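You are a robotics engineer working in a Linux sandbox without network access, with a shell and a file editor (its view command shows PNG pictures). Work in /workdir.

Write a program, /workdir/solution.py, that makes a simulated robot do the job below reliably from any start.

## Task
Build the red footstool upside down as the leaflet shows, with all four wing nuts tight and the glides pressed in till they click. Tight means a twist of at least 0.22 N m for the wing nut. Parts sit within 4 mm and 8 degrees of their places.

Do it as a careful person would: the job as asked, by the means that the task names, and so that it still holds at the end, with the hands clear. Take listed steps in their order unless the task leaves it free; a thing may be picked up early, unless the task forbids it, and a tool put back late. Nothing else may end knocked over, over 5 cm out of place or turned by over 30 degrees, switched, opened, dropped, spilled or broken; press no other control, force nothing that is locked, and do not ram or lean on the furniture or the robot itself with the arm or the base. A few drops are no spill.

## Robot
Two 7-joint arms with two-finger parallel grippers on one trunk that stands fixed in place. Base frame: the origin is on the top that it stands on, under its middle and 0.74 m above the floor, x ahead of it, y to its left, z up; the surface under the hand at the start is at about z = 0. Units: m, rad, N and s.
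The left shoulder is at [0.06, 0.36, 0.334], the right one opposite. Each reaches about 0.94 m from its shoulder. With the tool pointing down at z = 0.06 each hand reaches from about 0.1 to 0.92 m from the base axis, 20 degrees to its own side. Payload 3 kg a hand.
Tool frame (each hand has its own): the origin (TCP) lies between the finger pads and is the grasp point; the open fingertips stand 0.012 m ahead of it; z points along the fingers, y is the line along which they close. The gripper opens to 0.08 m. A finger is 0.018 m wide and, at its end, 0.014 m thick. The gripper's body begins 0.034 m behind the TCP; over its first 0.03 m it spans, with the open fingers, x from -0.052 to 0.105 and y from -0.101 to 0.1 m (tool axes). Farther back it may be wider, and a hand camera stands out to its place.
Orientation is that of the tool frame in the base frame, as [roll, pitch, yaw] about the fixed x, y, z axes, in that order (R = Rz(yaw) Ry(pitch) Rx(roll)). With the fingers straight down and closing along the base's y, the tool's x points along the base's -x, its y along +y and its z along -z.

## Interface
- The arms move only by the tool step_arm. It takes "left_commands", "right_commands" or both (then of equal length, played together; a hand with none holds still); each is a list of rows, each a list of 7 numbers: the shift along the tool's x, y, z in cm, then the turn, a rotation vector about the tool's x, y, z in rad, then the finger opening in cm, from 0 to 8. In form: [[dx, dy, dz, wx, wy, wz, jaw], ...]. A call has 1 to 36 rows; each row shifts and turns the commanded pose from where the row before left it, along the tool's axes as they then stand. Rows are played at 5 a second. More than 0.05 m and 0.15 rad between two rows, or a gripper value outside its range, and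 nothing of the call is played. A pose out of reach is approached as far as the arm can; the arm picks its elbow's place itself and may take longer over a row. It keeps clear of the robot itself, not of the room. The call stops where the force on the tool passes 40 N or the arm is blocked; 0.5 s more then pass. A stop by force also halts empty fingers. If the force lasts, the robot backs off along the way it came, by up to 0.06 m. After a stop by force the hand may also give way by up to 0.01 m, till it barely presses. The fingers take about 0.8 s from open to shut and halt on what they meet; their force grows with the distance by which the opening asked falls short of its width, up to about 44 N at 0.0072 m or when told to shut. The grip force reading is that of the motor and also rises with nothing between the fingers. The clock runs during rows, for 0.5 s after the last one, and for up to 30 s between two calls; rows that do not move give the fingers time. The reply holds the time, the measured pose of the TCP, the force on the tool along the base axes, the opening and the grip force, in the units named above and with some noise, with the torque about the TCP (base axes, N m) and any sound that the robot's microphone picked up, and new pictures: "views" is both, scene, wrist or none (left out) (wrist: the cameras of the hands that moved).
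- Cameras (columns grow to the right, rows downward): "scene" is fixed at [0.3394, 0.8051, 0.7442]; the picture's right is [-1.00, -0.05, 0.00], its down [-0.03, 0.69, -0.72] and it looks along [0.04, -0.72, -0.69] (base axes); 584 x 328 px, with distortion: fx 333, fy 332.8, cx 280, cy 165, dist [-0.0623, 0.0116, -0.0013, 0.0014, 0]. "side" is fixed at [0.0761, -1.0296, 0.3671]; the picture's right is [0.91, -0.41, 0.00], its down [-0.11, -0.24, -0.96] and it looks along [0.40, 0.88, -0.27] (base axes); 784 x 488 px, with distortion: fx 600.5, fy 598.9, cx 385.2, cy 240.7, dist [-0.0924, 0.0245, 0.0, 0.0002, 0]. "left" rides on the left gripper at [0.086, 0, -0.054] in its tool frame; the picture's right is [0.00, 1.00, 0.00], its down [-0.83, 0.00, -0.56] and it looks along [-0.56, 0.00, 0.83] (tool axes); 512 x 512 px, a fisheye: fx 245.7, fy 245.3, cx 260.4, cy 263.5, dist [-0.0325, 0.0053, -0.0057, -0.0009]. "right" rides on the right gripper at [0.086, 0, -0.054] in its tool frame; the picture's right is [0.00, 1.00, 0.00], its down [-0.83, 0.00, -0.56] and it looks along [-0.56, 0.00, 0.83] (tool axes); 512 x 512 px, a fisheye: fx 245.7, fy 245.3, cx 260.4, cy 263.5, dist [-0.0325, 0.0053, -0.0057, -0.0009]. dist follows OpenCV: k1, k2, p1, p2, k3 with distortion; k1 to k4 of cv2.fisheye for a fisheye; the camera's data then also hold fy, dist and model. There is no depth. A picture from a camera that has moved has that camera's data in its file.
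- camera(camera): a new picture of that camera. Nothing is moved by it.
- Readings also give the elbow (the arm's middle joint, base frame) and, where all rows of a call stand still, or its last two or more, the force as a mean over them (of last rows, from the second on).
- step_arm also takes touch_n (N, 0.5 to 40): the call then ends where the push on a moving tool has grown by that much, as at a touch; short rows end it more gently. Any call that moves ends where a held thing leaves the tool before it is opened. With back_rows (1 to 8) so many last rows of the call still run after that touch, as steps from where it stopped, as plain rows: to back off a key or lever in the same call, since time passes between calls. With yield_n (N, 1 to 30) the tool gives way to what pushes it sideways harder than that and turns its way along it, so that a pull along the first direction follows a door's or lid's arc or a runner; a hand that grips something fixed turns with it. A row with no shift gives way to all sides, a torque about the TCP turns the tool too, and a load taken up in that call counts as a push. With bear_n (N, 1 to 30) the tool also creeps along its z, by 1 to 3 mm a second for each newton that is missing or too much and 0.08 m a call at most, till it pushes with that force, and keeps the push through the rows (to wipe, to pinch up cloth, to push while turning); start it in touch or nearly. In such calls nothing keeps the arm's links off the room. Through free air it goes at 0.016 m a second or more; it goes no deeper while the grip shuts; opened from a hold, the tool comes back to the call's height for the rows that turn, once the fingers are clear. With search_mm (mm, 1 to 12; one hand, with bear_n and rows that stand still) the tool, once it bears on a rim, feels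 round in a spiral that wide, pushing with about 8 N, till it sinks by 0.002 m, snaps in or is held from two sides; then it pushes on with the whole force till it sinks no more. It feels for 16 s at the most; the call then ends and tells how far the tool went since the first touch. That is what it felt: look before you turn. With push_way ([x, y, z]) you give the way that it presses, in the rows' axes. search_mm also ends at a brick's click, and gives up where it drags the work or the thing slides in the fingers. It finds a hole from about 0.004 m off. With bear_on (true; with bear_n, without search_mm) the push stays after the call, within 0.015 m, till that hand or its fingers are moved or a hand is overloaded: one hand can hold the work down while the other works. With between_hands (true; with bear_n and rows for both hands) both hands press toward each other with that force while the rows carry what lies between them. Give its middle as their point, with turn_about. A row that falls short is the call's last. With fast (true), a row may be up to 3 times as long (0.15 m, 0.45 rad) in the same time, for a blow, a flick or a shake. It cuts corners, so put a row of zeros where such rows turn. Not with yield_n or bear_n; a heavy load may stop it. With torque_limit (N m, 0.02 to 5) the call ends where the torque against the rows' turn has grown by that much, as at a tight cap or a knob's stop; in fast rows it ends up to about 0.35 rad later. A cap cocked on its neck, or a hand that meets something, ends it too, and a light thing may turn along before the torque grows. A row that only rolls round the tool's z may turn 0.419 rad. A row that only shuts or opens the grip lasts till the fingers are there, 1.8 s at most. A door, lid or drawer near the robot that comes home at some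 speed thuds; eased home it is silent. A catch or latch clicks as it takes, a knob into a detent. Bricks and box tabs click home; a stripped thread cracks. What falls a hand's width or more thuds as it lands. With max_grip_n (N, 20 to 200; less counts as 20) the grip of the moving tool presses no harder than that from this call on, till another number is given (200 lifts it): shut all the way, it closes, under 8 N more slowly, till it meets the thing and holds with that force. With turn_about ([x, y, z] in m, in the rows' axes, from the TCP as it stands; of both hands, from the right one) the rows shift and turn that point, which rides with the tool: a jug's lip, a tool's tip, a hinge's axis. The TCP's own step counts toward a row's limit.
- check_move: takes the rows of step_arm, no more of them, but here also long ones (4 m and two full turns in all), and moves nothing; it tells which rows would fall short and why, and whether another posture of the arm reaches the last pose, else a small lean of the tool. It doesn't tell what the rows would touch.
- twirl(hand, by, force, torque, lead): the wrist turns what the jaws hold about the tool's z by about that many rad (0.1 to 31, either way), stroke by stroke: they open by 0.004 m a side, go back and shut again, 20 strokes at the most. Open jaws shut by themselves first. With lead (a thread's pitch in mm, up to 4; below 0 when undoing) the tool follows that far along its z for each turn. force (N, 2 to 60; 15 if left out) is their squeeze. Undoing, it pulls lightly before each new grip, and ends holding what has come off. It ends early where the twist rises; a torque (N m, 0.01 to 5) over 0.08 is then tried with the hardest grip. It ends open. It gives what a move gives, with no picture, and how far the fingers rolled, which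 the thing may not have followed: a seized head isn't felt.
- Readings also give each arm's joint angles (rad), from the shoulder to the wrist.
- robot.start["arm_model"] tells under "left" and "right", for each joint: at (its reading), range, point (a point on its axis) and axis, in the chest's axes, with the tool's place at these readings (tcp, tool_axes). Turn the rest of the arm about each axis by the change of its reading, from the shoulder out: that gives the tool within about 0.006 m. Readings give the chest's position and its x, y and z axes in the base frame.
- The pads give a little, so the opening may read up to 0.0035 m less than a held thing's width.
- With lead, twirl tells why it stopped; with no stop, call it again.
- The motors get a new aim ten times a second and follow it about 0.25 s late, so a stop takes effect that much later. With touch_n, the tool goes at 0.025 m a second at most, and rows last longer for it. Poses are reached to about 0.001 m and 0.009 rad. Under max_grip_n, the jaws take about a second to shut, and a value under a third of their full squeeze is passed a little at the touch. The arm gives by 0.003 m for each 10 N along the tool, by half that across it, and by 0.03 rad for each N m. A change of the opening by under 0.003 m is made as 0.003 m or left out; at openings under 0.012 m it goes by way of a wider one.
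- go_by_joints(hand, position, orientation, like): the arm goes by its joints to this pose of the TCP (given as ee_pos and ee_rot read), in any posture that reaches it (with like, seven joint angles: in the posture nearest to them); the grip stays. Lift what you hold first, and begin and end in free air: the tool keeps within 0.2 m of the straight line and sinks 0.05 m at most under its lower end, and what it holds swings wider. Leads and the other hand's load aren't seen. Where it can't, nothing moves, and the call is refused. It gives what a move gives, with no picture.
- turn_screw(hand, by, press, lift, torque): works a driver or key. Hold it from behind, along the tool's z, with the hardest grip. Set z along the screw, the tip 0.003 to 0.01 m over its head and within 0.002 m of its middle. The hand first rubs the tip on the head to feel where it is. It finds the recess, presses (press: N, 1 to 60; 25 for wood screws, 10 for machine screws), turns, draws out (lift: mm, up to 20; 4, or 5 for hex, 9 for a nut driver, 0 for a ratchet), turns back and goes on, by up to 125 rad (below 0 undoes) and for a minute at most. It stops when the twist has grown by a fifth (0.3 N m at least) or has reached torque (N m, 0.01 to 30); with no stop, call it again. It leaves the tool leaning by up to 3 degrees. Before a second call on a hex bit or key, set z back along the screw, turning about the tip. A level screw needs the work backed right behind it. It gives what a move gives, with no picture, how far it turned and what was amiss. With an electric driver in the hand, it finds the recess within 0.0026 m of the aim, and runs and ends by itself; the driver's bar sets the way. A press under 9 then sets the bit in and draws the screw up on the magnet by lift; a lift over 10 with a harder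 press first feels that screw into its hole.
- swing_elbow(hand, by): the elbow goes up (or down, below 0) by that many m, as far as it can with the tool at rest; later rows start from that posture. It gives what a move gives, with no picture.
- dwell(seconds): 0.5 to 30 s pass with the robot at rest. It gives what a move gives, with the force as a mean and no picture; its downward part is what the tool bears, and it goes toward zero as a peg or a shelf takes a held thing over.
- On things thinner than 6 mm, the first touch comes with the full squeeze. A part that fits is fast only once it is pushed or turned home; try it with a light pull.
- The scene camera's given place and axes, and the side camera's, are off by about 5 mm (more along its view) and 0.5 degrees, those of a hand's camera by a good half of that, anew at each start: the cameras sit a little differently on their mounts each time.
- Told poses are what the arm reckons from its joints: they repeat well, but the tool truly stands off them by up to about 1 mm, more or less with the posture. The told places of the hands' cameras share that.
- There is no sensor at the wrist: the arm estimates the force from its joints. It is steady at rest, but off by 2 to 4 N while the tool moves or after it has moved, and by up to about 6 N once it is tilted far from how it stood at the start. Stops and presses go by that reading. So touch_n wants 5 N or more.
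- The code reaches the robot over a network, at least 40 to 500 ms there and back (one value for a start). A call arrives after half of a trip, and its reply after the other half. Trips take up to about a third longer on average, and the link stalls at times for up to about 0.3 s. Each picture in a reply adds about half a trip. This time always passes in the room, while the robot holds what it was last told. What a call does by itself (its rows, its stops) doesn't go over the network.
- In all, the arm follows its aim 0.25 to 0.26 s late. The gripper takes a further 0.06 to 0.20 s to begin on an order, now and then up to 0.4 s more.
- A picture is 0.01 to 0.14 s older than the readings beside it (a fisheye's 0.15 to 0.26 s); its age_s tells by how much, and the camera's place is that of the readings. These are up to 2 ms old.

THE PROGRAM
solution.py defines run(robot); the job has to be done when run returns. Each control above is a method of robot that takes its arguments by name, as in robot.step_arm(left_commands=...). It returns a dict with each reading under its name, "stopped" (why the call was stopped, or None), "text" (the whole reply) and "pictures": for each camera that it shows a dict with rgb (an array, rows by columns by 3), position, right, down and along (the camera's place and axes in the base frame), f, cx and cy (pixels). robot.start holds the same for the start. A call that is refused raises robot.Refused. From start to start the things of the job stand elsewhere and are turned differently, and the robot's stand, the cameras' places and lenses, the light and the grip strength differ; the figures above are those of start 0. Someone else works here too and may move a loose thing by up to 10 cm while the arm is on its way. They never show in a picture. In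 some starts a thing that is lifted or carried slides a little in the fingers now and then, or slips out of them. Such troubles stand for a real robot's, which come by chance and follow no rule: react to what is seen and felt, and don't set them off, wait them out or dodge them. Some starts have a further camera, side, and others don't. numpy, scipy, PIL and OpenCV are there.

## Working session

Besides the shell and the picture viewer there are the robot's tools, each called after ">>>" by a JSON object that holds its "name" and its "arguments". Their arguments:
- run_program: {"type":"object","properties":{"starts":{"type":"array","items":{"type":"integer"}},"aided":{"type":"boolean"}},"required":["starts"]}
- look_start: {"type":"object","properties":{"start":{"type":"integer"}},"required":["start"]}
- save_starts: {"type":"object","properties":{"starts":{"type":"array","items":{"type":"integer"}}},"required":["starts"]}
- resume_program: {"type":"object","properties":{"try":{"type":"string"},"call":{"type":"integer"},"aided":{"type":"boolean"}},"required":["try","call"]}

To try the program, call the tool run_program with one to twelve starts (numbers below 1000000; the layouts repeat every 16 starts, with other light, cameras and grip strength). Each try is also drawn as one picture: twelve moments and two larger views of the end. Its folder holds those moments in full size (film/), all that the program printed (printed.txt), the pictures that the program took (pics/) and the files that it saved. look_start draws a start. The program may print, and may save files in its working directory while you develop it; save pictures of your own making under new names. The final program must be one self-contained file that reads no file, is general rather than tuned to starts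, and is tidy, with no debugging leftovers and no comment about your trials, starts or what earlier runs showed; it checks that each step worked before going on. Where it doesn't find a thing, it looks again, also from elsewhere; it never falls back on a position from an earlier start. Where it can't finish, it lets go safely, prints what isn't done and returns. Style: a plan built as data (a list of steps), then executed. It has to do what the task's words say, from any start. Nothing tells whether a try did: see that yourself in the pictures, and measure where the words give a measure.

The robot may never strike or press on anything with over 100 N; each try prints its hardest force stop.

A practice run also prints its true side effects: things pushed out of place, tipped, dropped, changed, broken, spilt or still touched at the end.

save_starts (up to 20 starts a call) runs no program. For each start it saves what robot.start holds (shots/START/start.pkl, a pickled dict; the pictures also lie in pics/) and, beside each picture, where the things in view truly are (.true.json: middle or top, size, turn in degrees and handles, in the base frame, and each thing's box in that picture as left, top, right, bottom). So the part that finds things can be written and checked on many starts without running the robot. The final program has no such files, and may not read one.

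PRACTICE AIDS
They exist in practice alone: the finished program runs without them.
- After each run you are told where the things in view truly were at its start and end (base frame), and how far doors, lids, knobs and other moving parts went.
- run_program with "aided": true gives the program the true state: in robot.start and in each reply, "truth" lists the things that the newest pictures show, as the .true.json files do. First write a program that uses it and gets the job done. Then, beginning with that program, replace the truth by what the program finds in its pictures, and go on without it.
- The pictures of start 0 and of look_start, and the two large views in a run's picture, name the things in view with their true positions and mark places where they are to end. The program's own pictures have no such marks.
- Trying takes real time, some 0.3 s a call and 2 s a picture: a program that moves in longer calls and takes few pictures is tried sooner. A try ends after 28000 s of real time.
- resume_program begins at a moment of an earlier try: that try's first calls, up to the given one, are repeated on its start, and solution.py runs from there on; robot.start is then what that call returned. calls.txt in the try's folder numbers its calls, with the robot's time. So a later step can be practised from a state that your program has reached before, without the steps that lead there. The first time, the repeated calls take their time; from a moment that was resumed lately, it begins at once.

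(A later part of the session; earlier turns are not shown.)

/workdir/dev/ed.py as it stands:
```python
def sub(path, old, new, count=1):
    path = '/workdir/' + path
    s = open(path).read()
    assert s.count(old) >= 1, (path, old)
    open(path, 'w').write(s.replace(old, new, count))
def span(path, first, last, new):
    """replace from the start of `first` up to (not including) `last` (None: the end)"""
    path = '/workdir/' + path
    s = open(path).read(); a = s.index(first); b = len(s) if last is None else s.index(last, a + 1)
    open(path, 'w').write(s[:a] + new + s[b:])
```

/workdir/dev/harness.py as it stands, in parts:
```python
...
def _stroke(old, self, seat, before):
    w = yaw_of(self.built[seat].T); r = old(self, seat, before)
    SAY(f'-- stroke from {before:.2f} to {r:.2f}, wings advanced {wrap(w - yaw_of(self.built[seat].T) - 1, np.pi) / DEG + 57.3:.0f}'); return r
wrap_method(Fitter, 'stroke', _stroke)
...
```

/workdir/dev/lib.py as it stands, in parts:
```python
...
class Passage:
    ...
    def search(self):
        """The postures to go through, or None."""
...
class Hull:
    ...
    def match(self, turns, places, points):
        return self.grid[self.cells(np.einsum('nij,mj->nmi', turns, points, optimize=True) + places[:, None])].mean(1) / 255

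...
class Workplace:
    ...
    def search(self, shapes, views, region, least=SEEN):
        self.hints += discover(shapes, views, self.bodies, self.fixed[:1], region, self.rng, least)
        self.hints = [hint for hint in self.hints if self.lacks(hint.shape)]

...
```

>>> {"name": "run_program", "arguments": {"starts": [32,34,36,37,39,41,45]}}

```text
start 32: the program ran to its end; ended at 2106 s after 1002 calls; force stops 0; side effects: none; picture: runs/034_start32/film.png
truly, at the start (base frame, m): padded footstool top middle [0.372, -0.058, 0.069], turned -89.0 degrees; turned leg middle [0.142, 0.068, 0.089], turned 34.0 degrees; turned leg middle [0.08, 0.122, 0.02], turned 0.0 degrees; turned leg middle [0.564, 0.24, 0.089], turned -116.0 degrees; turned leg middle [0.538, -0.052, 0.089], turned -76.0 degrees; long rail middle [0.438, -0.369, 0.024], turned -69.0 degrees; long rail middle [0.441, -0.546, 0.024], turned 8.0 degrees; notched rail middle [0.343, -0.323, 0.024], turned -82.0 degrees; notched rail middle [0.581, -0.371, 0.024], turned -84.0 degrees; long cleat middle [0.247, -0.346, 0.006], turned 115.0 degrees; short cleat middle [0.176, -0.11, 0.006], turned 66.0 degrees; wing nut middle [0.245, 0.331, 0.01], turned -48.0 degrees; wing nut middle [0.539, 0.335, 0.01], turned 169.0 degrees; wing nut middle [0.203, 0.194, 0.01], turned -172.0 degrees; wing nut middle [0.15, 0.141, 0.01], turned -86.0 degrees; floor glide middle [0.209, 0.258, 0.011], turned -118.0 degrees
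truly, at the end (base frame, m): padded footstool top middle [0.373, -0.067, 0.069], turned -92.0 degrees; turned leg middle [0.445, -0.179, 0.144], turned 88.0 degrees; turned leg middle [0.294, -0.174, 0.144], turned -1.0 degrees; turned leg middle [0.451, 0.041, 0.144], turned 178.0 degrees; turned leg middle [0.301, 0.046, 0.144], turned -92.0 degrees; long rail middle [0.298, -0.063, 0.092], turned 88.0 degrees; long rail middle [0.448, -0.068, 0.092], turned 89.0 degrees; notched rail middle [0.37, -0.177, 0.092], turned 178.0 degrees; notched rail middle [0.376, 0.043, 0.092], turned 178.0 degrees; long cleat middle [0.374, -0.067, 0.11], turned -92.0 degrees; short cleat middle [0.373, -0.067, 0.122], turned -1.0 degrees; wing nut middle [0.374, -0.009, 0.126], turned 64.0 degrees; wing nut middle [0.333, -0.066, 0.138], turned -161.0 degrees; wing nut middle [0.413, -0.068, 0.138], turned 126.0 degrees; wing nut middle [0.371, -0.125, 0.126], turned -128.0 degrees; floor glide middle [0.451, 0.041, 0.233], turned -90.0 degrees
set the legs into the sockets, slots inward: the leg slipped out of the fingers
slide the notched rails into the slots, notch up: the notched rail slipped out of the fingers
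DONE 343

start 34: the program ran to its end; ended at 1947 s after 854 calls; force stops 0; side effects: none; picture: runs/034_start34/film.png
truly, at the start (base frame, m): padded footstool top middle [0.252, -0.081, 0.069], turned -176.0 degrees; turned leg middle [0.4, 0.429, 0.089], turned -172.0 degrees; turned leg middle [0.058, 0.099, 0.089], turned -122.0 degrees; turned leg middle [0.543, 0.327, 0.089], turned 93.0 degrees; turned leg middle [0.491, -0.087, 0.089], turned -178.0 degrees; long rail middle [0.452, -0.45, 0.024], turned -171.0 degrees; long rail middle [0.556, -0.367, 0.024], turned 177.0 degrees; notched rail middle [0.409, -0.282, 0.024], turned -108.0 degrees; notched rail middle [0.45, -0.553, 0.024], turned -47.0 degrees; long cleat middle [0.307, -0.42, 0.006], turned -86.0 degrees; short cleat middle [0.192, -0.406, 0.006], turned 103.0 degrees; wing nut middle [0.256, 0.356, 0.01], turned -52.0 degrees; wing nut middle [0.152, 0.217, 0.01], turned 108.0 degrees; wing nut middle [0.189, 0.143, 0.01], turned -111.0 degrees; wing nut middle [0.428, 0.082, 0.01], turned -75.0 degrees; floor glide middle [0.025, 0.222, 0.011], turned -65.0 degrees
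truly, at the end (base frame, m): padded footstool top middle [0.254, -0.08, 0.069], turned -176.0 degrees; turned leg middle [0.369, -0.148, 0.144], turned 94.0 degrees; turned leg middle [0.139, -0.013, 0.144], turned -87.0 degrees; turned leg middle [0.149, -0.163, 0.144], turned 5.0 degrees; turned leg middle [0.358, 0.003, 0.144], turned -175.0 degrees; long rail middle [0.258, -0.155, 0.092], turned -176.0 degrees; long rail middle [0.248, -0.005, 0.092], turned -176.0 degrees; notched rail middle [0.143, -0.088, 0.092], turned -86.0 degrees; notched rail middle [0.364, -0.074, 0.092], turned 94.0 degrees; long cleat middle [0.255, -0.081, 0.11], turned -176.0 degrees; short cleat middle [0.253, -0.08, 0.122], turned -86.0 degrees; wing nut middle [0.196, -0.084, 0.126], turned -24.0 degrees; wing nut middle [0.257, -0.12, 0.138], turned 149.0 degrees; wing nut middle [0.251, -0.04, 0.138], turned 7.0 degrees; wing nut middle [0.312, -0.076, 0.126], turned -91.0 degrees; floor glide middle [0.149, -0.163, 0.233], turned 87.0 degrees
slide the notched rails into the slots, notch up: the notched rail slipped out of the fingers
start the wing nuts on the studs: the left hand met something
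DONE 343

start 36: the program ran to its end; ended at 1927 s after 985 calls; force stops 0; side effects: none; picture: runs/034_start36/film.png
truly, at the start (base frame, m): padded footstool top middle [0.362, -0.204, 0.069], turned -92.0 degrees; turned leg middle [0.333, 0.258, 0.089], turned 92.0 degrees; turned leg middle [0.175, 0.204, 0.089], turned 180.0 degrees; turned leg middle [0.564, 0.017, 0.089], turned 76.0 degrees; turned leg middle [0.531, -0.09, 0.089], turned 156.0 degrees; long rail middle [0.455, -0.487, 0.024], turned -86.0 degrees; long rail middle [0.522, -0.473, 0.024], turned -96.0 degrees; notched rail middle [0.182, -0.24, 0.024], turned 108.0 degrees; notched rail middle [0.405, -0.596, 0.024], turned -100.0 degrees; long cleat middle [0.314, -0.512, 0.006], turned -90.0 degrees; short cleat middle [0.186, -0.509, 0.006], turned 44.0 degrees; wing nut middle [0.453, -0.03, 0.01], turned 3.0 degrees; wing nut middle [0.671, 0.047, 0.01], turned 122.0 degrees; wing nut middle [0.553, 0.166, 0.01], turned -14.0 degrees; wing nut middle [0.134, -0.032, 0.01], turned -83.0 degrees; floor glide middle [0.115, 0.03, 0.011], turned 49.0 degrees
truly, at the end (base frame, m): padded footstool top middle [0.359, -0.199, 0.069], turned -92.0 degrees; turned leg middle [0.28, -0.306, 0.144], turned -2.0 degrees; turned leg middle [0.288, -0.086, 0.144], turned -92.0 degrees; turned leg middle [0.43, -0.312, 0.144], turned 88.0 degrees; turned leg middle [0.438, -0.092, 0.144], turned 176.0 degrees; long rail middle [0.283, -0.196, 0.092], turned 88.0 degrees; long rail middle [0.433, -0.201, 0.092], turned 88.0 degrees; notched rail middle [0.355, -0.309, 0.092], turned -2.0 degrees; notched rail middle [0.364, -0.088, 0.092], turned -2.0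 degrees; long cleat middle [0.36, -0.198, 0.11], turned 88.0 degrees; short cleat middle [0.36, -0.199, 0.122], turned -2.0 degrees; wing nut middle [0.357, -0.257, 0.126], turned 120.0 degrees; wing nut middle [0.319, -0.197, 0.138], turned 131.0 degrees; wing nut middle [0.361, -0.141, 0.126], turned 112.0 degrees; wing nut middle [0.399, -0.2, 0.138], turned -21.0 degrees; floor glide middle [0.28, -0.306, 0.233], turned 73.0 degrees
start the wing nuts on the studs: the wing nut does not go in
DONE 345

start 37: the program ran to its end; ended at 2072 s after 1089 calls; force stops 0; side effects: none; picture: runs/034_start37/film.png
truly, at the start (base frame, m): padded footstool top middle [0.358, -0.02, 0.069], turned -90.0 degrees; turned leg middle [0.245, 0.23, 0.027], turned 147.0 degrees; turned leg middle [0.558, 0.238, 0.089], turned -169.0 degrees; turned leg middle [0.55, 0.356, 0.089], turned 90.0 degrees; turned leg middle [0.426, 0.415, 0.089], turned 99.0 degrees; long rail middle [0.471, -0.303, 0.024], turned 136.0 degrees; long rail middle [0.532, -0.114, 0.024], turned -97.0 degrees; notched rail middle [0.319, -0.313, 0.024], turned -58.0 degrees; notched rail middle [0.667, -0.319, 0.024], turned -135.0 degrees; long cleat middle [0.374, -0.475, 0.006], turned 16.0 degrees; short cleat middle [0.151, -0.218, 0.006], turned -58.0 degrees; wing nut middle [0.205, -0.092, 0.01], turned 83.0 degrees; wing nut middle [0.144, 0.104, 0.01], turned -56.0 degrees; wing nut middle [0.202, 0.129, 0.01], turned 66.0 degrees; wing nut middle [0.291, 0.448, 0.01], turned 157.0 degrees; floor glide middle [0.214, 0.349, 0.011], turned 103.0 degrees
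truly, at the end (base frame, m): padded footstool top middle [0.353, -0.028, 0.069], turned -94.0 degrees; turned leg middle [0.285, 0.086, 0.144], turned -96.0 degrees; turned leg middle [0.421, -0.142, 0.144], turned 86.0 degrees; turned leg middle [0.272, -0.133, 0.144], turned -3.0 degrees; turned leg middle [0.435, 0.076, 0.144], turned 176.0 degrees; long rail middle [0.427, -0.033, 0.092], turned 86.0 degrees; long rail middle [0.278, -0.024, 0.092], turned 86.0 degrees; notched rail middle [0.346, -0.137, 0.092], turned -4.0 degrees; notched rail middle [0.36, 0.081, 0.092], turned 176.0 degrees; long cleat middle [0.353, -0.028, 0.11], turned 86.0 degrees; short cleat middle [0.352, -0.028, 0.122], turned -3.0 degrees; wing nut middle [0.357, 0.03, 0.126], turned 67.0 degrees; wing nut middle [0.393, -0.031, 0.138], turned -153.0 degrees; wing nut middle [0.313, -0.025, 0.138], turned 142.0 degrees; wing nut middle [0.35, -0.086, 0.126], turned 32.0 degrees; floor glide middle [0.435, 0.076, 0.233], turned 13.0 degrees
set the legs into the sockets, slots inward: the leg does not go in
DONE 355

start 39: the program ran to its end; ended at 2683 s after 1236 calls; force stops 0; side effects: none; picture: runs/034_start39/film.png
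truly, at the start (base frame, m): padded footstool top middle [0.358, 0.08, 0.069], turned -90.0 degrees; turned leg middle [0.196, 0.119, 0.089], turned -177.0 degrees; turned leg middle [0.389, 0.321, 0.096], turned 90.0 degrees; turned leg middle [0.554, 0.464, 0.089], turned -160.0 degrees; turned leg middle [0.525, 0.195, 0.089], turned 32.0 degrees; long rail middle [0.517, 0.004, 0.024], turned -86.0 degrees; long rail middle [0.497, -0.212, 0.024], turned 76.0 degrees; notched rail middle [0.146, -0.076, 0.024], turned -84.0 degrees; notched rail middle [0.495, -0.364, 0.024], turned -16.0 degrees; long cleat middle [0.368, -0.221, 0.006], turned -108.0 degrees; short cleat middle [0.225, -0.256, 0.006], turned 73.0 degrees; wing nut middle [0.345, 0.565, 0.01], turned 104.0 degrees; wing nut middle [0.379, 0.512, 0.01], turned -132.0 degrees; wing nut middle [0.148, 0.539, 0.01], turned 174.0 degrees; wing nut middle [0.25, 0.369, 0.01], turned 120.0 degrees; floor glide middle [0.461, 0.255, 0.011], turned 58.0 degrees
truly, at the end (base frame, m): padded footstool top middle [0.358, 0.08, 0.069], turned -90.0 degrees; turned leg middle [0.433, -0.03, 0.144], turned 90.0 degrees; turned leg middle [0.434, 0.19, 0.144], turned -180.0 degrees; turned leg middle [0.282, -0.03, 0.144], turned 0.0 degrees; turned leg middle [0.283, 0.19, 0.144], turned -92.0 degrees; long rail middle [0.434, 0.081, 0.092], turned 90.0 degrees; long rail middle [0.282, 0.08, 0.092], turned 90.0 degrees; notched rail middle [0.358, 0.19, 0.092], turned 0.0 degrees; notched rail middle [0.358, -0.029, 0.092], turned 0.0 degrees; long cleat middle [0.358, 0.08, 0.11], turned 90.0 degrees; short cleat middle [0.485, 0.078, 0.07], turned 3.0 degrees; wing nut middle [0.345, 0.565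, 0.01], turned 104.0 degrees; wing nut middle [0.379, 0.512, 0.01], turned -132.0 degrees; wing nut middle [0.148, 0.539, 0.01], turned 174.0 degrees; wing nut middle [0.25, 0.369, 0.01], turned 120.0 degrees; floor glide middle [0.461, 0.255, 0.011], turned 58.0 degrees
set the legs into the sockets, slots inward: the leg is not where it was
lay the short cleat over its studs: the short cleat is not to be seen in its place
lay the short cleat over its studs: no hand reaches a place to look from
lay the short cleat over its studs: no hand reaches a place to look from
lay the short cleat over its studs: no hand reaches a place to look from
lay the short cleat over its studs: no short cleat can be brought to its place
lay the short cleat over its studs: no hand reaches a place to look from
lay the short cleat over its studs: no hand reaches a place to look from
lay the short cleat over its studs: the short cleat is not where it was
lay the short cleat over its studs: no hand reaches a place to look from
FAILED lay the short cleat over its studs
ABORTED in lay the short cleat over its studs

start 41: the program ran to its end; ended at 1979 s after 978 calls; force stops 0; side effects: none; picture: runs/034_start41/film.png
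truly, at the start (base frame, m): padded footstool top middle [0.381, -0.161, 0.069], turned -87.0 degrees; turned leg middle [0.389, 0.149, 0.096], turned 90.0 degrees; turned leg middle [0.198, -0.119, 0.089], turned 173.0 degrees; turned leg middle [0.555, -0.153, 0.089], turned 100.0 degrees; turned leg middle [0.159, 0.119, 0.089], turned -147.0 degrees; long rail middle [0.247, -0.54, 0.024], turned -11.0 degrees; long rail middle [0.482, -0.433, 0.024], turned -106.0 degrees; notched rail middle [0.372, -0.437, 0.024], turned -102.0 degrees; notched rail middle [0.452, -0.645, 0.024], turned 141.0 degrees; long cleat middle [0.214, -0.441, 0.006], turned -1.0 degrees; short cleat middle [0.12, -0.181, 0.006], turned 79.0 degrees; wing nut middle [0.148, -0.057, 0.01], turned -31.0 degrees; wing nut middle [0.224, -0.017, 0.01], turned -159.0 degrees; wing nut middle [0.45, 0.257, 0.01], turned -57.0 degrees; wing nut middle [0.186, 0.21, 0.01], turned -39.0 degrees; floor glide middle [0.106, 0.21, 0.011], turned -166.0 degrees
truly, at the end (base frame, m): padded footstool top middle [0.362, -0.163, 0.069], turned -91.0 degrees; turned leg middle [0.289, -0.052, 0.144], turned -92.0 degrees; turned leg middle [0.286, -0.272, 0.144], turned 0.0 degrees; turned leg middle [0.437, -0.274, 0.144], turned 90.0 degrees; turned leg middle [0.439, -0.054, 0.144], turned 179.0 degrees; long rail middle [0.287, -0.162, 0.092], turned 90.0 degrees; long rail middle [0.437, -0.164, 0.092], turned -90.0 degrees; notched rail middle [0.361, -0.273, 0.092], turned -1.0 degrees; notched rail middle [0.364, -0.053, 0.092], turned 179.0 degrees; long cleat middle [0.362, -0.163, 0.11], turned 89.0 degrees; short cleat middle [0.363, -0.164, 0.122], turned 180.0 degrees; wing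 nut middle [0.322, -0.163, 0.138], turned 3.0 degrees; wing nut middle [0.362, -0.221, 0.126], turned 29.0 degrees; wing nut middle [0.363, -0.105, 0.126], turned 60.0 degrees; wing nut middle [0.402, -0.164, 0.138], turned 152.0 degrees; floor glide middle [0.286, -0.272, 0.233], turned -86.0 degrees
start the wing nuts on the studs: the wing nut is not where it was
DONE 342

start 45: the program ran to its end; ended at 988 s after 441 calls; force stops 0; side effects: none; picture: runs/034_start45/film.png
truly, at the start (base frame, m): padded footstool top middle [0.358, -0.149, 0.069], turned -92.0 degrees; turned leg middle [0.151, -0.189, 0.089], turned -51.0 degrees; turned leg middle [0.32, 0.327, 0.089], turned 145.0 degrees; turned leg middle [0.562, 0.156, 0.089], turned -174.0 degrees; turned leg middle [0.534, 0.242, 0.089], turned 168.0 degrees; long rail middle [0.445, -0.451, 0.024], turned -80.0 degrees; long rail middle [0.515, -0.502, 0.024], turned 92.0 degrees; notched rail middle [0.384, -0.404, 0.024], turned -96.0 degrees; notched rail middle [0.339, -0.686, 0.024], turned -143.0 degrees; long cleat middle [0.291, -0.602, 0.006], turned 0.0 degrees; short cleat middle [0.184, -0.456, 0.006], turned -36.0 degrees; wing nut middle [0.522, -0.064, 0.01], turned -167.0 degrees; wing nut middle [0.024, 0.143, 0.01], turned -29.0 degrees; wing nut middle [0.278, 0.265, 0.01], turned -152.0 degrees; wing nut middle [0.395, 0.233, 0.01], turned 56.0 degrees; floor glide middle [0.115, -0.092, 0.011], turned 138.0 degrees
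truly, at the end (base frame, m): padded footstool top middle [0.358, -0.149, 0.069], turned -92.0 degrees; turned leg middle [0.278, -0.256, 0.144], turned -3.0 degrees; turned leg middle [0.287, -0.036, 0.144], turned -93.0 degrees; turned leg middle [0.437, -0.043, 0.144], turned 177.0 degrees; turned leg middle [0.428, -0.263, 0.144], turned 87.0 degrees; long rail middle [0.282, -0.146, 0.092], turned 88.0 degrees; long rail middle [0.433, -0.153, 0.092], turned -92.0 degrees; notched rail middle [0.353, -0.26, 0.092], turned -2.0 degrees; notched rail middle [0.363, -0.039, 0.092], turned 178.0 degrees; long cleat middle [0.359, -0.149, 0.11], turned 88.0 degrees; short cleat middle [0.358, -0.149, 0.122], turned 178.0 degrees; wing nut middle [0.522, -0.064, 0.01], turned -167.0 degrees; wing nut middle [0.318, -0.148, 0.144], turned -45.0 degrees; wing nut middle [0.36, -0.091, 0.132], turned -20.0 degrees; wing nut middle [0.398, -0.151, 0.144], turned 136.0 degrees; floor glide middle [0.115, -0.092, 0.011], turned 138.0 degrees
start the wing nuts on the studs: the right arm finds no free path
start the wing nuts on the studs: the right arm finds no free path
start the wing nuts on the studs: no wing nut can be brought to its place
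start the wing nuts on the studs: no wing nut can be brought to its place
start the wing nuts on the studs: no wing nut can be brought to its place
start the wing nuts on the studs: no wing nut can be brought to its place
start the wing nuts on the studs: no wing nut can be brought to its place
start the wing nuts on the studs: no wing nut can be brought to its place
start the wing nuts on the studs: no wing nut can be brought to its place
FAILED start the wing nuts on the studs
```

```bash
cd /workdir
for s in 32 34 36 37 41; do echo "== $s"; grep -E "^-- stroke" runs/034_start$s/log.txt | sed 's/-- stroke from //; s/wings advanced//' | tr '\n' '|'; echo; grep -E "heard" runs/034_start$s/log.txt | sed 's/.*touch=/touch=/' | cut -c1-220 | tail -5; done; grep -E "^==" runs/034_start36/log.txt | awk '{print $3,$6,$8,$9}' | tr '\n' '|'
```

```text
== 32
0.05 to 0.03,  44|0.05 to 0.02,  6|0.05 to 0.20,  23|0.20 to 0.68,  8|0.05 to 0.10,  17|0.10 to 0.25,  5|0.25 to 0.36,  14|0.36 to 0.84,  4|0.05 to 0.01,  12|0.05 to 0.23,  58|0.23 to 0.69,  7|0.05 to 0.20,  23|0.20 to 0.35,  13|0.35 to 0.26,  5|0.26 to 0.41,  4|
touch=30 p [302.   48.7 256.5] F [-1.7 -1.1  2.8] M [ 0.15 -0.14 -0.03] w0.0 g33.0 stopped in row 21 (right hand): TOUCH heard: snap
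touch=30 p [ 294.3 -175.1  256.4] F [-1.3  0.9  2.9] M [-0.02 -0.13  0.24] w0.0 g33.4 stopped in row 22 (left hand): TOUCH heard: snap
touch=30 p [ 445.3 -180.7  256.4] F [-3.1  3.7 29.5] M [0.2  0.02 0.31] w0.0 g34.2  heard: snap
touch=30 p [450.8  40.1 256.3] F [-0.4 -1.1  3.1] M [ 0.19 -0.14  0.06] w0.0 g34.3 stopped in row 19 (left hand): TOUCH heard: snap
== 34
0.05 to 0.49,  59|0.05 to 0.08,  14|0.08 to 0.10,  6|0.10 to 0.33,  13|0.33 to 0.77,  9|0.05 to 0.54,  35|0.05 to 0.36,  39|0.36 to 0.73,  7|
#197 t431.9 r go_by_j  p [ 473.  -321.2  227.7] F [ 0.2 -0.2 -2.6] M [0.01 0.1  0.16] w0.0 g31.9 stopped (right hand): the held thing left the tool heard: thud
touch=30 p [ 148.  -164.6  256.6] F [-1.4  0.4  4.9] M [-0.07 -0.05 -0.09] w0.0 g32.9 stopped in row 22 (left hand): TOUCH heard: snap | hardest press of base, trunk or arm so far: 43 N | stops so far: 1
touch=30 p [ 367.9 -147.7  256.8] F [-0.9 -0.6  3.6] M [ 0.09 -0.01 -0.09] w0.0 g33.0 stopped in row 22 (left hand): TOUCH heard: snap | hardest press of base, trunk or arm so far: 43 N | stops so far: 1
touch=30 p [357.8   2.6 256.7] F [-0.5  0.2  4.9] M [-0.03  0.05 -0.11] w0.0 g32.3 stopped in row 21 (left hand): TOUCH heard: snap | hardest press of base, trunk or arm so far: 43 N | stops so far: 1
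touch=30 p [139.1 -12.8 256.7] F [-0.4 -1.6  3.4] M [0.32 0.13 0.04] w0.0 g32.4 stopped in row 20 (left hand): TOUCH heard: snap | hardest press of base, trunk or arm so far: 43 N | stops so far: 1
== 36
0.05 to 0.03,  17|0.05 to 0.04,  6|0.05 to 0.49,  32|0.05 to 0.30,  23|0.30 to 0.63,  19|0.05 to 0.19,  23|0.19 to 0.26,  26|0.26 to 0.63,  9|0.05 to 0.59,  38|
touch=30 p [289.4 -84.8 256.6] F [-0.7  0.3  1.5] M [ 0.02 -0.14 -0.09] w0.0 g23.7 stopped in row 20 (right hand): TOUCH heard: snap
touch=30 p [ 279.9 -308.1  256.1] F [-1.2  4.7 28.3] M [ 0.24 -0.14  0.08] w0.0 g23.8  heard: snap
touch=30 p [ 428.2 -314.   256.1] F [-3.6  4.2 27.2] M [ 0.15 -0.18 -0.15] w0.0 g23.9  heard: snap
touch=30 p [438.  -94.3 256.4] F [1.  0.7 1.7] M [ 0.07 -0.02 -0.21] w0.0 g24.7 stopped in row 22 (left hand): TOUCH heard: snap
== 37
0.05 to 0.52,  48|0.05 to 0.33,  38|0.33 to 0.36,  4|0.36 to 0.33,  4|0.33 to 0.35,  6|0.35 to 0.66,  6|0.05 to 0.11,  59|0.11 to 0.27,  7|0.27 to 0.28,  4|0.28 to 0.28,  6|0.28 to 0.39,  3|0.05 to 0.27,  44|0.27 to 0.70,  2|
touch=30 p [284.6  86.5 256.6] F [-0.4 -1.3  1.2] M [0.16 0.12 0.05] w0.0 g30.1 stopped in row 22 (right hand): TOUCH heard: snap
touch=30 p [ 272.5 -133.   256.5] F [ 0.7 -1.  -0.2] M [ 0.09 -0.09  0.2 ] w0.0 g29.7 stopped in row 18 (right hand): TOUCH heard: snap
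touch=30 p [ 420.6 -141.4  256.8] F [ 0.2 -0.5  1.7] M [0.18 0.03 0.22] w0.0 g29.7 stopped in row 21 (right hand): TOUCH heard: snap
touch=30 p [434.8  77.1 256.6] F [-1.5 -2.   2.6] M [ 0.15 -0.04  0.12] w0.0 g30.1 stopped in row 22 (right hand): TOUCH heard: snap
== 41
0.05 to 0.23,  72|0.23 to 0.35,  12|0.35 to 0.79,  11|0.05 to 0.57,  34|0.05 to 0.20,  35|0.20 to 0.29,  11|0.29 to 0.30,  6|0.30 to 0.31,  5|0.31 to 0.29,  0|0.29 to 0.02,  2|0.05 to 0.17,  1|0.17 to 0.11,  5|0.11 to 0.96,  12|0.05 to 0.41,  41|
touch=30 p [ 436.5 -273.   256.5] F [ 2.   0.3 -0.1] M [-0.14  0.22  0.09] w0.0 g26.3 stopped in row 20 (right hand): TOUCH heard: snap
touch=30 p [438.7 -53.  256.6] F [0.1 0.5 3.2] M [-0.14  0.21  0.  ] w0.0 g25.7 stopped in row 20 (right hand): TOUCH heard: snap
touch=30 p [288.7 -51.8 256.6] F [1.6 0.  0.4] M [-0.1   0.17 -0.05] w0.0 g25.8 stopped in row 20 (right hand): TOUCH heard: snap
touch=30 p [ 287.  -273.1  255.9] F [-2.1  4.5 25.9] M [ 0.2  -0.04  0.03] w0.0 g27.5  heard: snap
s0_1 26, 15 t47|s1_1 47, 16 t97|s1_2 66, 17 t132|s1_3 87, 18 t167|s1_4 111, 21 t211|s2_1 142, 23 t279|s2_2 170, 26 t338|s3_1 199, 30 t396|s3_2 251, 46 t508|s4_1 280, 48 t570|s5_1 325, 61 t670|s6_1 347, 64 t711|s6_2 402, 70 t802|s6_3 457, 79 t892|s6_4 579, 92 t1090|s7_1 665, 113 t1272|s7_2 731, 126 t1416|s7_3 819, 140 t1599|s7_4 863, 145 t1706|s8_1 884, 147 t1739|s8_2 907, 151 t1774|s8_3 932, 154 t1820|s8_4 955, 156 t1857|s9_1 962, 157 t1875|s9_2 972, 158 t1896|s9_3 978, 158 t1910|s9_4 983, 159 t1922|s10_1 985, 159 t1926|
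```

View /workdir/runs/034_start36/film.png

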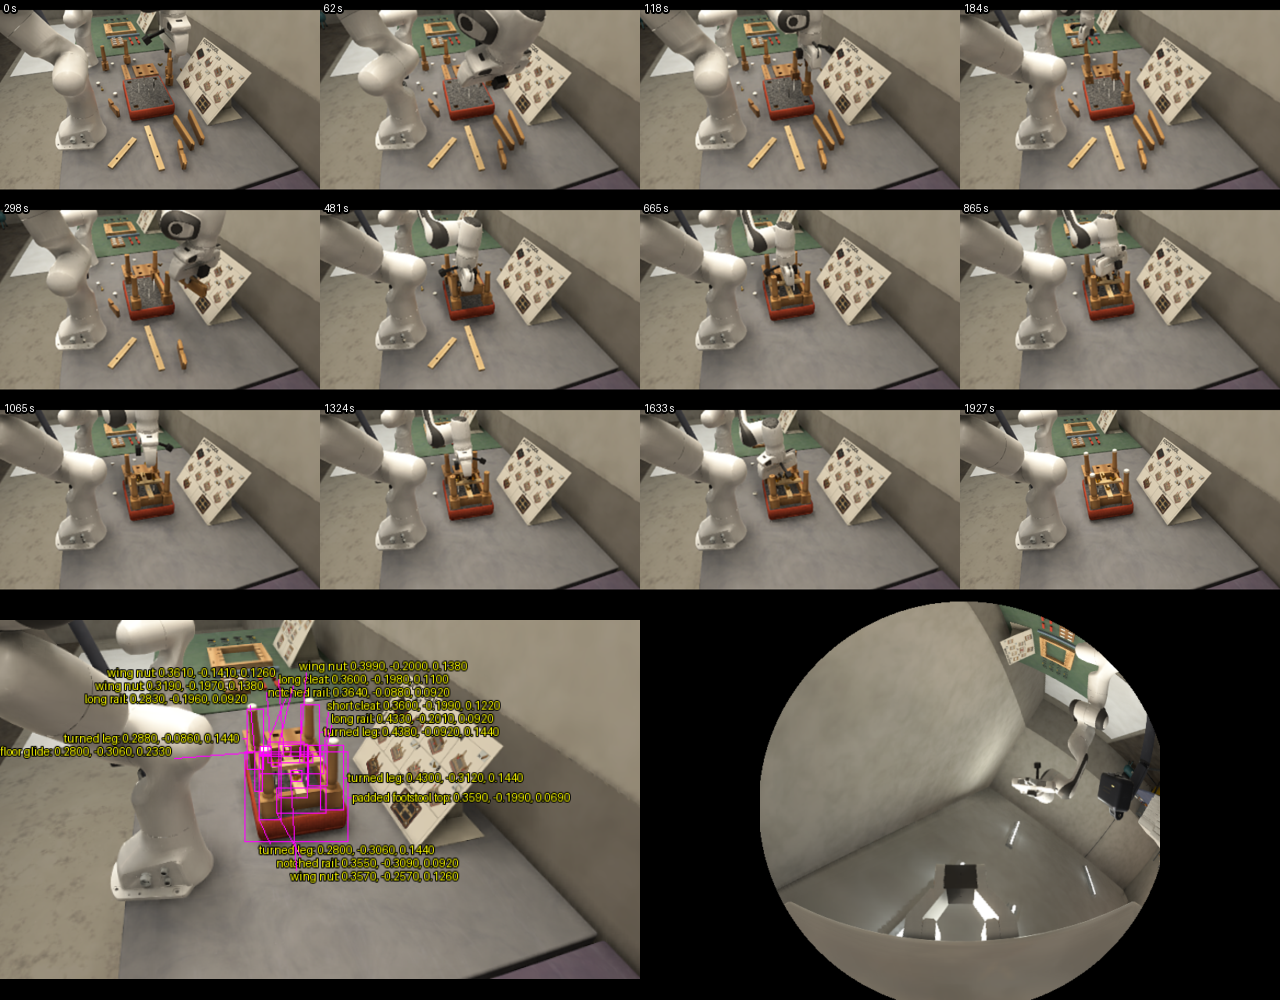

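```bash
cd /workdir && cat dev/tw.sh; cat > dev/tw.py <<'EOF'
import sys,re,glob
for run in sys.argv[1:]:
    print('==',run); out=''
    for l in open(glob.glob(f'/workdir/runs/{run}*/log.txt')[0]):
        if l.startswith('-- prepare'): out=' '.join(l.split()[2:7])+' '
        elif l.startswith('  twist'):
            m=re.match(r'\s+twist (\d) \[\s*(\S+)\s+(\S+)\s*\] w(\S+)',l); n,a,b,w=m.groups()
            out+=f"{'' if n=='1' else '*'}{float(a)*100:.0f}/{float(b)*100:.0f}"+(f'w{float(w):.0f} ' if float(w)<40 else ' ')
        elif l.startswith('  nut'):
            m=re.search(r'score (\S+) at \[(.*?)\] yaw (\S+)',l); out+=f"[{m[1][1:]} z{float(m[2].split()[2]):.0f} {float(m[3])%180:.0f}] "
        elif l.startswith('-- stroke'): print(out,'=>',l.split()[5][:-1]); out=''
        elif l.startswith('== saved s7'): print()
EOF
python3 dev/tw.py 034_start37 034_start41 034_start32
```

```text
#!/bin/bash
# tw.sh RUN : twist series per stroke
python3 - $1 <<'PY'
import sys,re,glob
row=[]
for l in open(glob.glob(f'/workdir/runs/{sys.argv[1]}*/log.txt')[0]):
    m=re.match(r'  twist (\d) \[\s*(\S+)\s+(\S+)\s*\] w(\S+)',l)
    if m:
        a,b=float(m[2]),float(m[3])
        if m[1]=='2': a0,b0=a,b; row=[]; continue
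        row.append(('=' if m[1]=='3' else '')+f'{(a-a0)*100:.0f}/{(b-b0)*100:.0f}'+(f'(w{m[4]})' if len(row)==0 or m[1]=='3' and float(m[4])<40 else ''))
    if l.startswith('-- prepare'): p=' '.join(l.split()[2:7])
    m=re.match(r'  nut wing nut score (\S+) at \[(.*?)\] yaw (\S+)',l)
    if m: nut=f'z{float(m[2].split()[2]):.1f} s{m[1]}'
    m=re.match(r'#(\d+)',l); call=m[1] if m else locals().get('call')
    if l.startswith('-- stroke'): print(f'  #{call}',p,'|',' '.join(row),'| adv',l.split()[-1],nut)
    if l.startswith('== saved s7'): print(l.split()[2])
PY
== 034_start37
r0.6 y-33 p10 n4 h19 [.62 z116 82] *26/1 34/36w14 26/26w14 45/33w14 43/48w14 57/30w14 59/42w14 75/59w14 82/72w14 *73/50w14 *21/-2 [.66 z116 36]  => 0.52

r1.0 y93 p0 n1 h24 [.64 z116 124] *16/2 60/35w4 *54/35w4 *18/5 [.67 z115 88]  => 0.33
r1.5 y98 p-0 n1 h24 [.64 z115 90] *12/7 47/37w4 *49/37w3 *8/7 [.65 z116 84]  => 0.36
r0.6 y147 p10 n1 h19 [.55 z116 84] *21/-12 47/-39w21 *43/-45w20 *13/-57 [.53 z116 80]  => 0.33
r0.6 y150 p10 n1 h19 [.53 z116 78] *23/3 80/60w24 *78/68w22 *10/67 [.57 z117 74]  => 0.35
r0.4 y156 p0 n1 h18 [.56 z116 72] *6/4 72/80w23 *68/71w22 *-2/10 [.58 z116 68]  => 0.66

r0.0 y95 p-0 n4 h24 [.70 z128 107] *17/2 19/-1w3 13/8w3 14/17w3 32/10w3 38/13w3 29/22w3 53/28w3 41/28w3 34/24w3 43/30w3 *29/18w3 *11/13 [.61 z129 47]  => 0.11
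r2.7 y138 p0 n1 h24 [.58 z128 46] *34/10 56/46w3 *48/34w3 *29/-0 [.61 z128 40]  => 0.27
r0.8 y1 p20 n1 h20 [.59 z128 40] *35/-2 57/43w19 *47/43w18 *24/36 [.54 z129 36]  => 0.28
r0.9 y3 p20 n1 h20 [.59 z129 35] *46/14 73/44w18 *64/38w18 *36/33 [.58 z129 30]  => 0.28
r1.1 y6 p30 n1 h21 [.55 z129 30] *40/2 86/74w18 *73/56w17 *28/49 [.56 z129 27]  => 0.39

r0.6 y40 p10 n4 h19 [.65 z128 6] *35/17 50/41w14 48/57w14 43/61w14 48/51w14 63/63w14 73/64w14 75/80w14 *66/60w14 *21/51 [.67 z128 143]  => 0.27
r0.0 y48 p0 n3 h24 [.67 z128 143] *38/-5 84/41w7 *97/68w6 *38/11 [.70 z129 141]  => 0.70

== 034_start41
r7.0 y85 p-0 n2 h24 [.67 z116 156] *-15/-1 15/13w3 37/29w3 1/28w3 25/37w3 *14/25w3 *0/-6 [.63 z116 85]  => 0.23
r0.6 y-28 p-0 n1 h24 [.57 z116 86] *-10/-3 34/60w19 *30/-2w8 *3/-20 [.57 z116 73]  => 0.35
r0.2 y-26 p10 n2 h19 [.56 z116 71] *-7/20 63/88w18 *59/79w16 *-17/21 [.59 z116 62]  => 0.79

r0.0 y162 p-0 n3 h24 [.67 z116 64] *-6/-5 49/31w8 *51/44w6 *-4/8 [.61 z116 29]  => 0.57

l1.2 y126 p0 n2 h24 [.50 z128 76] *14/8 27/5w3 22/11w3 36/13w3 18/23w3 *12/16w3 *-9/-4 [.53 z128 42]  => 0.20
l1.0 y-4 p30 n2 h21 [.49 z129 42] *14/1 22/33w17 42/44w17 *30/31w17 *9/20 [.41 z129 31]  => 0.29
l1.1 y7 p30 n1 h21 [.40 z129 34] *24/-3 29/39w17 *20/28w17 *-6/17 [.45 z129 25]  => 0.30
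l1.3 y-6 p30 n2 h21 [.48 z129 26] *19/-4 16/-6w14 25/10w14 44/52w14 47/53w14 *37/44w14 *4/15 [.44 z130 20]  => 0.31
l1.5 y5 p30 n1 h21 [.37 z130 21] *10/-14 36/34w14 *32/32w14 *6/1 [.40 z130 20]  => 0.29
l1.7 y5 p30 n1 h21 [.40 z130 20] *21/-5 25/27w14 *25/24w14 *8/37 [.40 z130 18]  => 0.02
l3.4 y5 p30 n1 h21 [.40 z129 19] *-7/-12 23/16w14 *23/16w14 *5/-0 [.38 z130 19]  => 0.17
l4.9 y-138 p0 n4 h24 [.46 z127 20] *11/-2 26/28w31 46/41w31 56/34w32 31/40w32 34/39w33 30/29w33 58/28w33 4/17w33 5/-7w33 11/13w33 *19/6w33 *-4/6 [.62 z128 13]  => 0.11
l0.6 y-144 p10 n3 h19 [.41 z127 12] *1/1 54/54w23 63/69w22 *55/57w21 *6/-62 [.41 z128 1]  => 0.96

l0.6 y38 p10 n4 h19 [.42 z128 10] *1/1 28/35w14 27/29w14 31/40w14 45/39w14 47/51w14 54/38w14 *47/27w14 *-1/-7 [.47 z129 152]  => 0.41

== 034_start32
r0.7 y-87 p-0 n1 h24 [.54 z117 132] *-8/9 2/5w3 *3/5w3 *-4/5 [.45 z117 89]  => 0.03
r3.5 y-82 p0 n1 h24 [.46 z117 89] *4/-1 17/5w3 *13/5w3 *9/5 [.46 z117 83]  => 0.02
r0.6 y-28 p0 n2 h24 [.54 z117 84] *2/-6 11/21w8 18/10w8 21/-1w9 29/-1w9 *11/-1w9 *4/-11 [.53 z116 60]  => 0.20
r0.0 y-25 p-0 n2 h24 [.47 z116 62] *17/-13 62/44w14 *67/53w12 *16/-8 [.56 z116 53]  => 0.68

r2.2 y93 p-0 n1 h24 [.46 z116 103] *14/-8 28/15w3 *27/13w3 *10/8 [.48 z117 87]  => 0.10
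r3.1 y98 p-0 n1 h24 [.47 z117 87] *-7/3 9/33w3 *6/29w3 *-12/-4 [.49 z117 82]  => 0.25
r0.6 y148 p10 n2 h19 [.47 z116 81] *17/4 67/69w19 *66/-27w19 *17/-25 [.44 z116 68]  => 0.36
r0.0 y156 p-0 n2 h18 [.48 z116 71] *-11/2 48/72w20 *46/76w19 *-14/-8 [.46 z116 64]  => 0.84

l3.2 y-6 p30 n2 h21 [.24 z128 20] *31/2 30/2w14 24/10w14 19/16w14 20/-3w14 *20/-10w14 *18/-10 [.33 z128 10]  => 0.01
l0.6 y-141 p10 n4 h19 [.44 z128 10] *23/-6 29/25w14 32/19w14 24/32w14 32/36w14 44/24w14 39/35w14 36/18w14 48/37w14 40/44w14 52/50w14 *41/32w14 *5/22 [.53 z129 132]  => 0.23
l0.0 y-119 p0 n3 h24 [.53 z129 132] *29/-7 65/47w6 *65/55w5 *7/-0 [.54 z129 125]  => 0.69

l1.9 y-40 p0 n1 h24 [.52 z129 61] *29/-10 46/20w3 *40/20w3 *29/-10 [.55 z130 40]  => 0.20
l1.1 y174 p30 n2 h21 [.47 z129 40] *22/-4 64/48w14 69/52w15 *50/45w14 *11/14 [.47 z129 27]  => 0.35
l0.9 y-176 p30 n1 h21 [.40 z129 29] *40/-3 80/54w15 *71/43w14 *17/45 [.44 z129 22]  => 0.26
l1.7 y174 p30 n2 h21 [.45 z129 22] *21/0 -3/-3w14 10/3w14 44/30w14 73/65w14 *50/48w14 *2/15 [.44 z129 19]  => 0.41
```

```bash
cd /workdir && cat dev/lg.sh; grep -E "^(--|!!|==)|SLID|wiggle|REFUSED|OTHER" runs/034_start39/log.txt | sed -n '/s4_1/,$p' | head -50 | cut -c1-200
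```

```text
#!/bin/bash
# compact log: lg.sh RUN [from_call [to_call]]   (env V=1 keeps force/torque and look rows)
python3 - "$@" <<'PY'
import sys,re,glob,os
f=glob.glob(f'/workdir/runs/{sys.argv[1]}*/log.txt')[0]; a=int(sys.argv[2]) if len(sys.argv)>2 else 0; b=int(sys.argv[3]) if len(sys.argv)>3 else 1e9
call=0; V=os.environ.get('V')
for l in open(f):
    m=re.match(r'#(\d+)',l); call=int(m[1]) if m else call
    if not a<=call<=b: continue
    l=re.sub(r'step_ar (right|left_)=','',l.rstrip()); l=re.sub(r' +',' ',l).replace('[ ','[').replace(' ]',']').replace('views=wrist','V').replace('go_by_j','J')
    l=re.sub(r'stopped in row (\d+) \((right|left) hand\):',r'row\1',l); l=re.sub(r'(\d)\.(?=[ \]])',r'\1',l)
    if l.startswith((' refit',' held',' nut',' found')): l=re.sub(r'(\.\d)\d(?=[ \]])',lambda m:m[1],l.split(' at ')[1]).join([l.split(' at ')[0].replace('score ','')+' ',''])
    if not V:
        l=re.sub(r' M \[.*?\]','',l); l=re.sub(r' g[\d.]+','',l)
        if ' V ' in l: l=l.split(' ')[0]+' V'
        f3=re.search(r' F \[(.*?)\]',l)
        if f3 and max(abs(float(x)) for x in f3[1].split())<5: l=l.replace(f3[0],'')
    print(l[:230])
PY
== saved s4_1 at call 263, cpu 50 t565 mem 345
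-- choose short cleat: l1.2 x0 z13 p-0 w24 from [ 225. -255.   -0.] to [357.  80. 116.] (0.2s)
-- choose short cleat: l1.1 x0 z13 p-0 w24 from [ 235. -243.    0.] to [357.  80. 116.] (0.1s)
  SLID [1.54 0.31 5.41] [ 0.06 -1.4  -1.27]
  wiggle 22.0 False ends [-82.71   1.74  20.25  83.17  -0.07  14.2 ]
  wiggle 22.0 False ends [-83.7    0.57  20.2   82.23   0.75  15.39]
  wiggle 22.0 False ends [-84.46   1.11  19.57  81.5    0.42  15.93]
  SLID [-2.16 -0.16  1.81] [ 0.   -6.85 -0.69]
  wiggle 22.0 False ends [-83.3   -0.51  26.96  81.28   1.3    5.34]
-- choose short cleat: l0.3 x-1 z21 p15 w24 held to [357.  81. 116.] (0.1s)
  wiggle 22.0 False ends [-83.64  -0.43  20.27  82.36   0.23  19.56]
  wiggle 22.0 False ends [-84.1    1.77  20.67  81.89   0.85  18.35]
  wiggle 22.0 False ends [-86.31   1.21  20.38  79.67   0.57  18.  ]
  wiggle 22.0 True ends [-81.94   1.18  18.87  84.06   1.06  18.18]
!! TROUBLE the short cleat is not to be seen in its place < dev_run carry_out action set_in insert
-- review [357.1  78.7 267. ]
-- review [360. 280.   0.]
-- review [304.63 349.61  23.25]
-- review [560. 280.   0.]
-- review [307.   347.84  26.61]
-- review [360. 550.   0.]
-- review [140. 280.   0.]
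-- review [560. 550.   0.]
-- review [340.42 830.29  12.  ]
-- review [358.16 922.36  11.63]
-- review [362.04 921.92  12.  ]
-- review [360. 550.   0.]
-- review [361.6  921.1   11.98]
-- review [283.57 832.03  12.  ]
-- review [560. 550.   0.]
-- review [264.16 908.58   9.73]
-- review [313.7  392.44  35.87]
-- review [263.88 922.17  11.99]
-- review [263.37 922.66  12.  ]
-- review [360. 550.   0.]
-- review [362.83 922.58   9.24]
-- review [284.34 832.97  12.  ]
-- review [140. 550.   0.]
-- review [266.44 909.2   10.73]
-- review [263.57 922.21  12.  ]
-- review [263.5  922.09  12.  ]
-- review [ 502.37 1141.49   37.74]
!! TROUBLE no hand reaches a place to look from < find <lambda> _review review look_around
-- review [231.9 921.9 239.9]
-- review [263.31 922.51  12.  ]
-- review [263.44 922.44  11.99]
-- review [360. 550.   0.]
-- review [263.58 922.27  12.  ]
-- review [ 250.91 1215.81   74.67]
-- review [140. 550.   0.]
```

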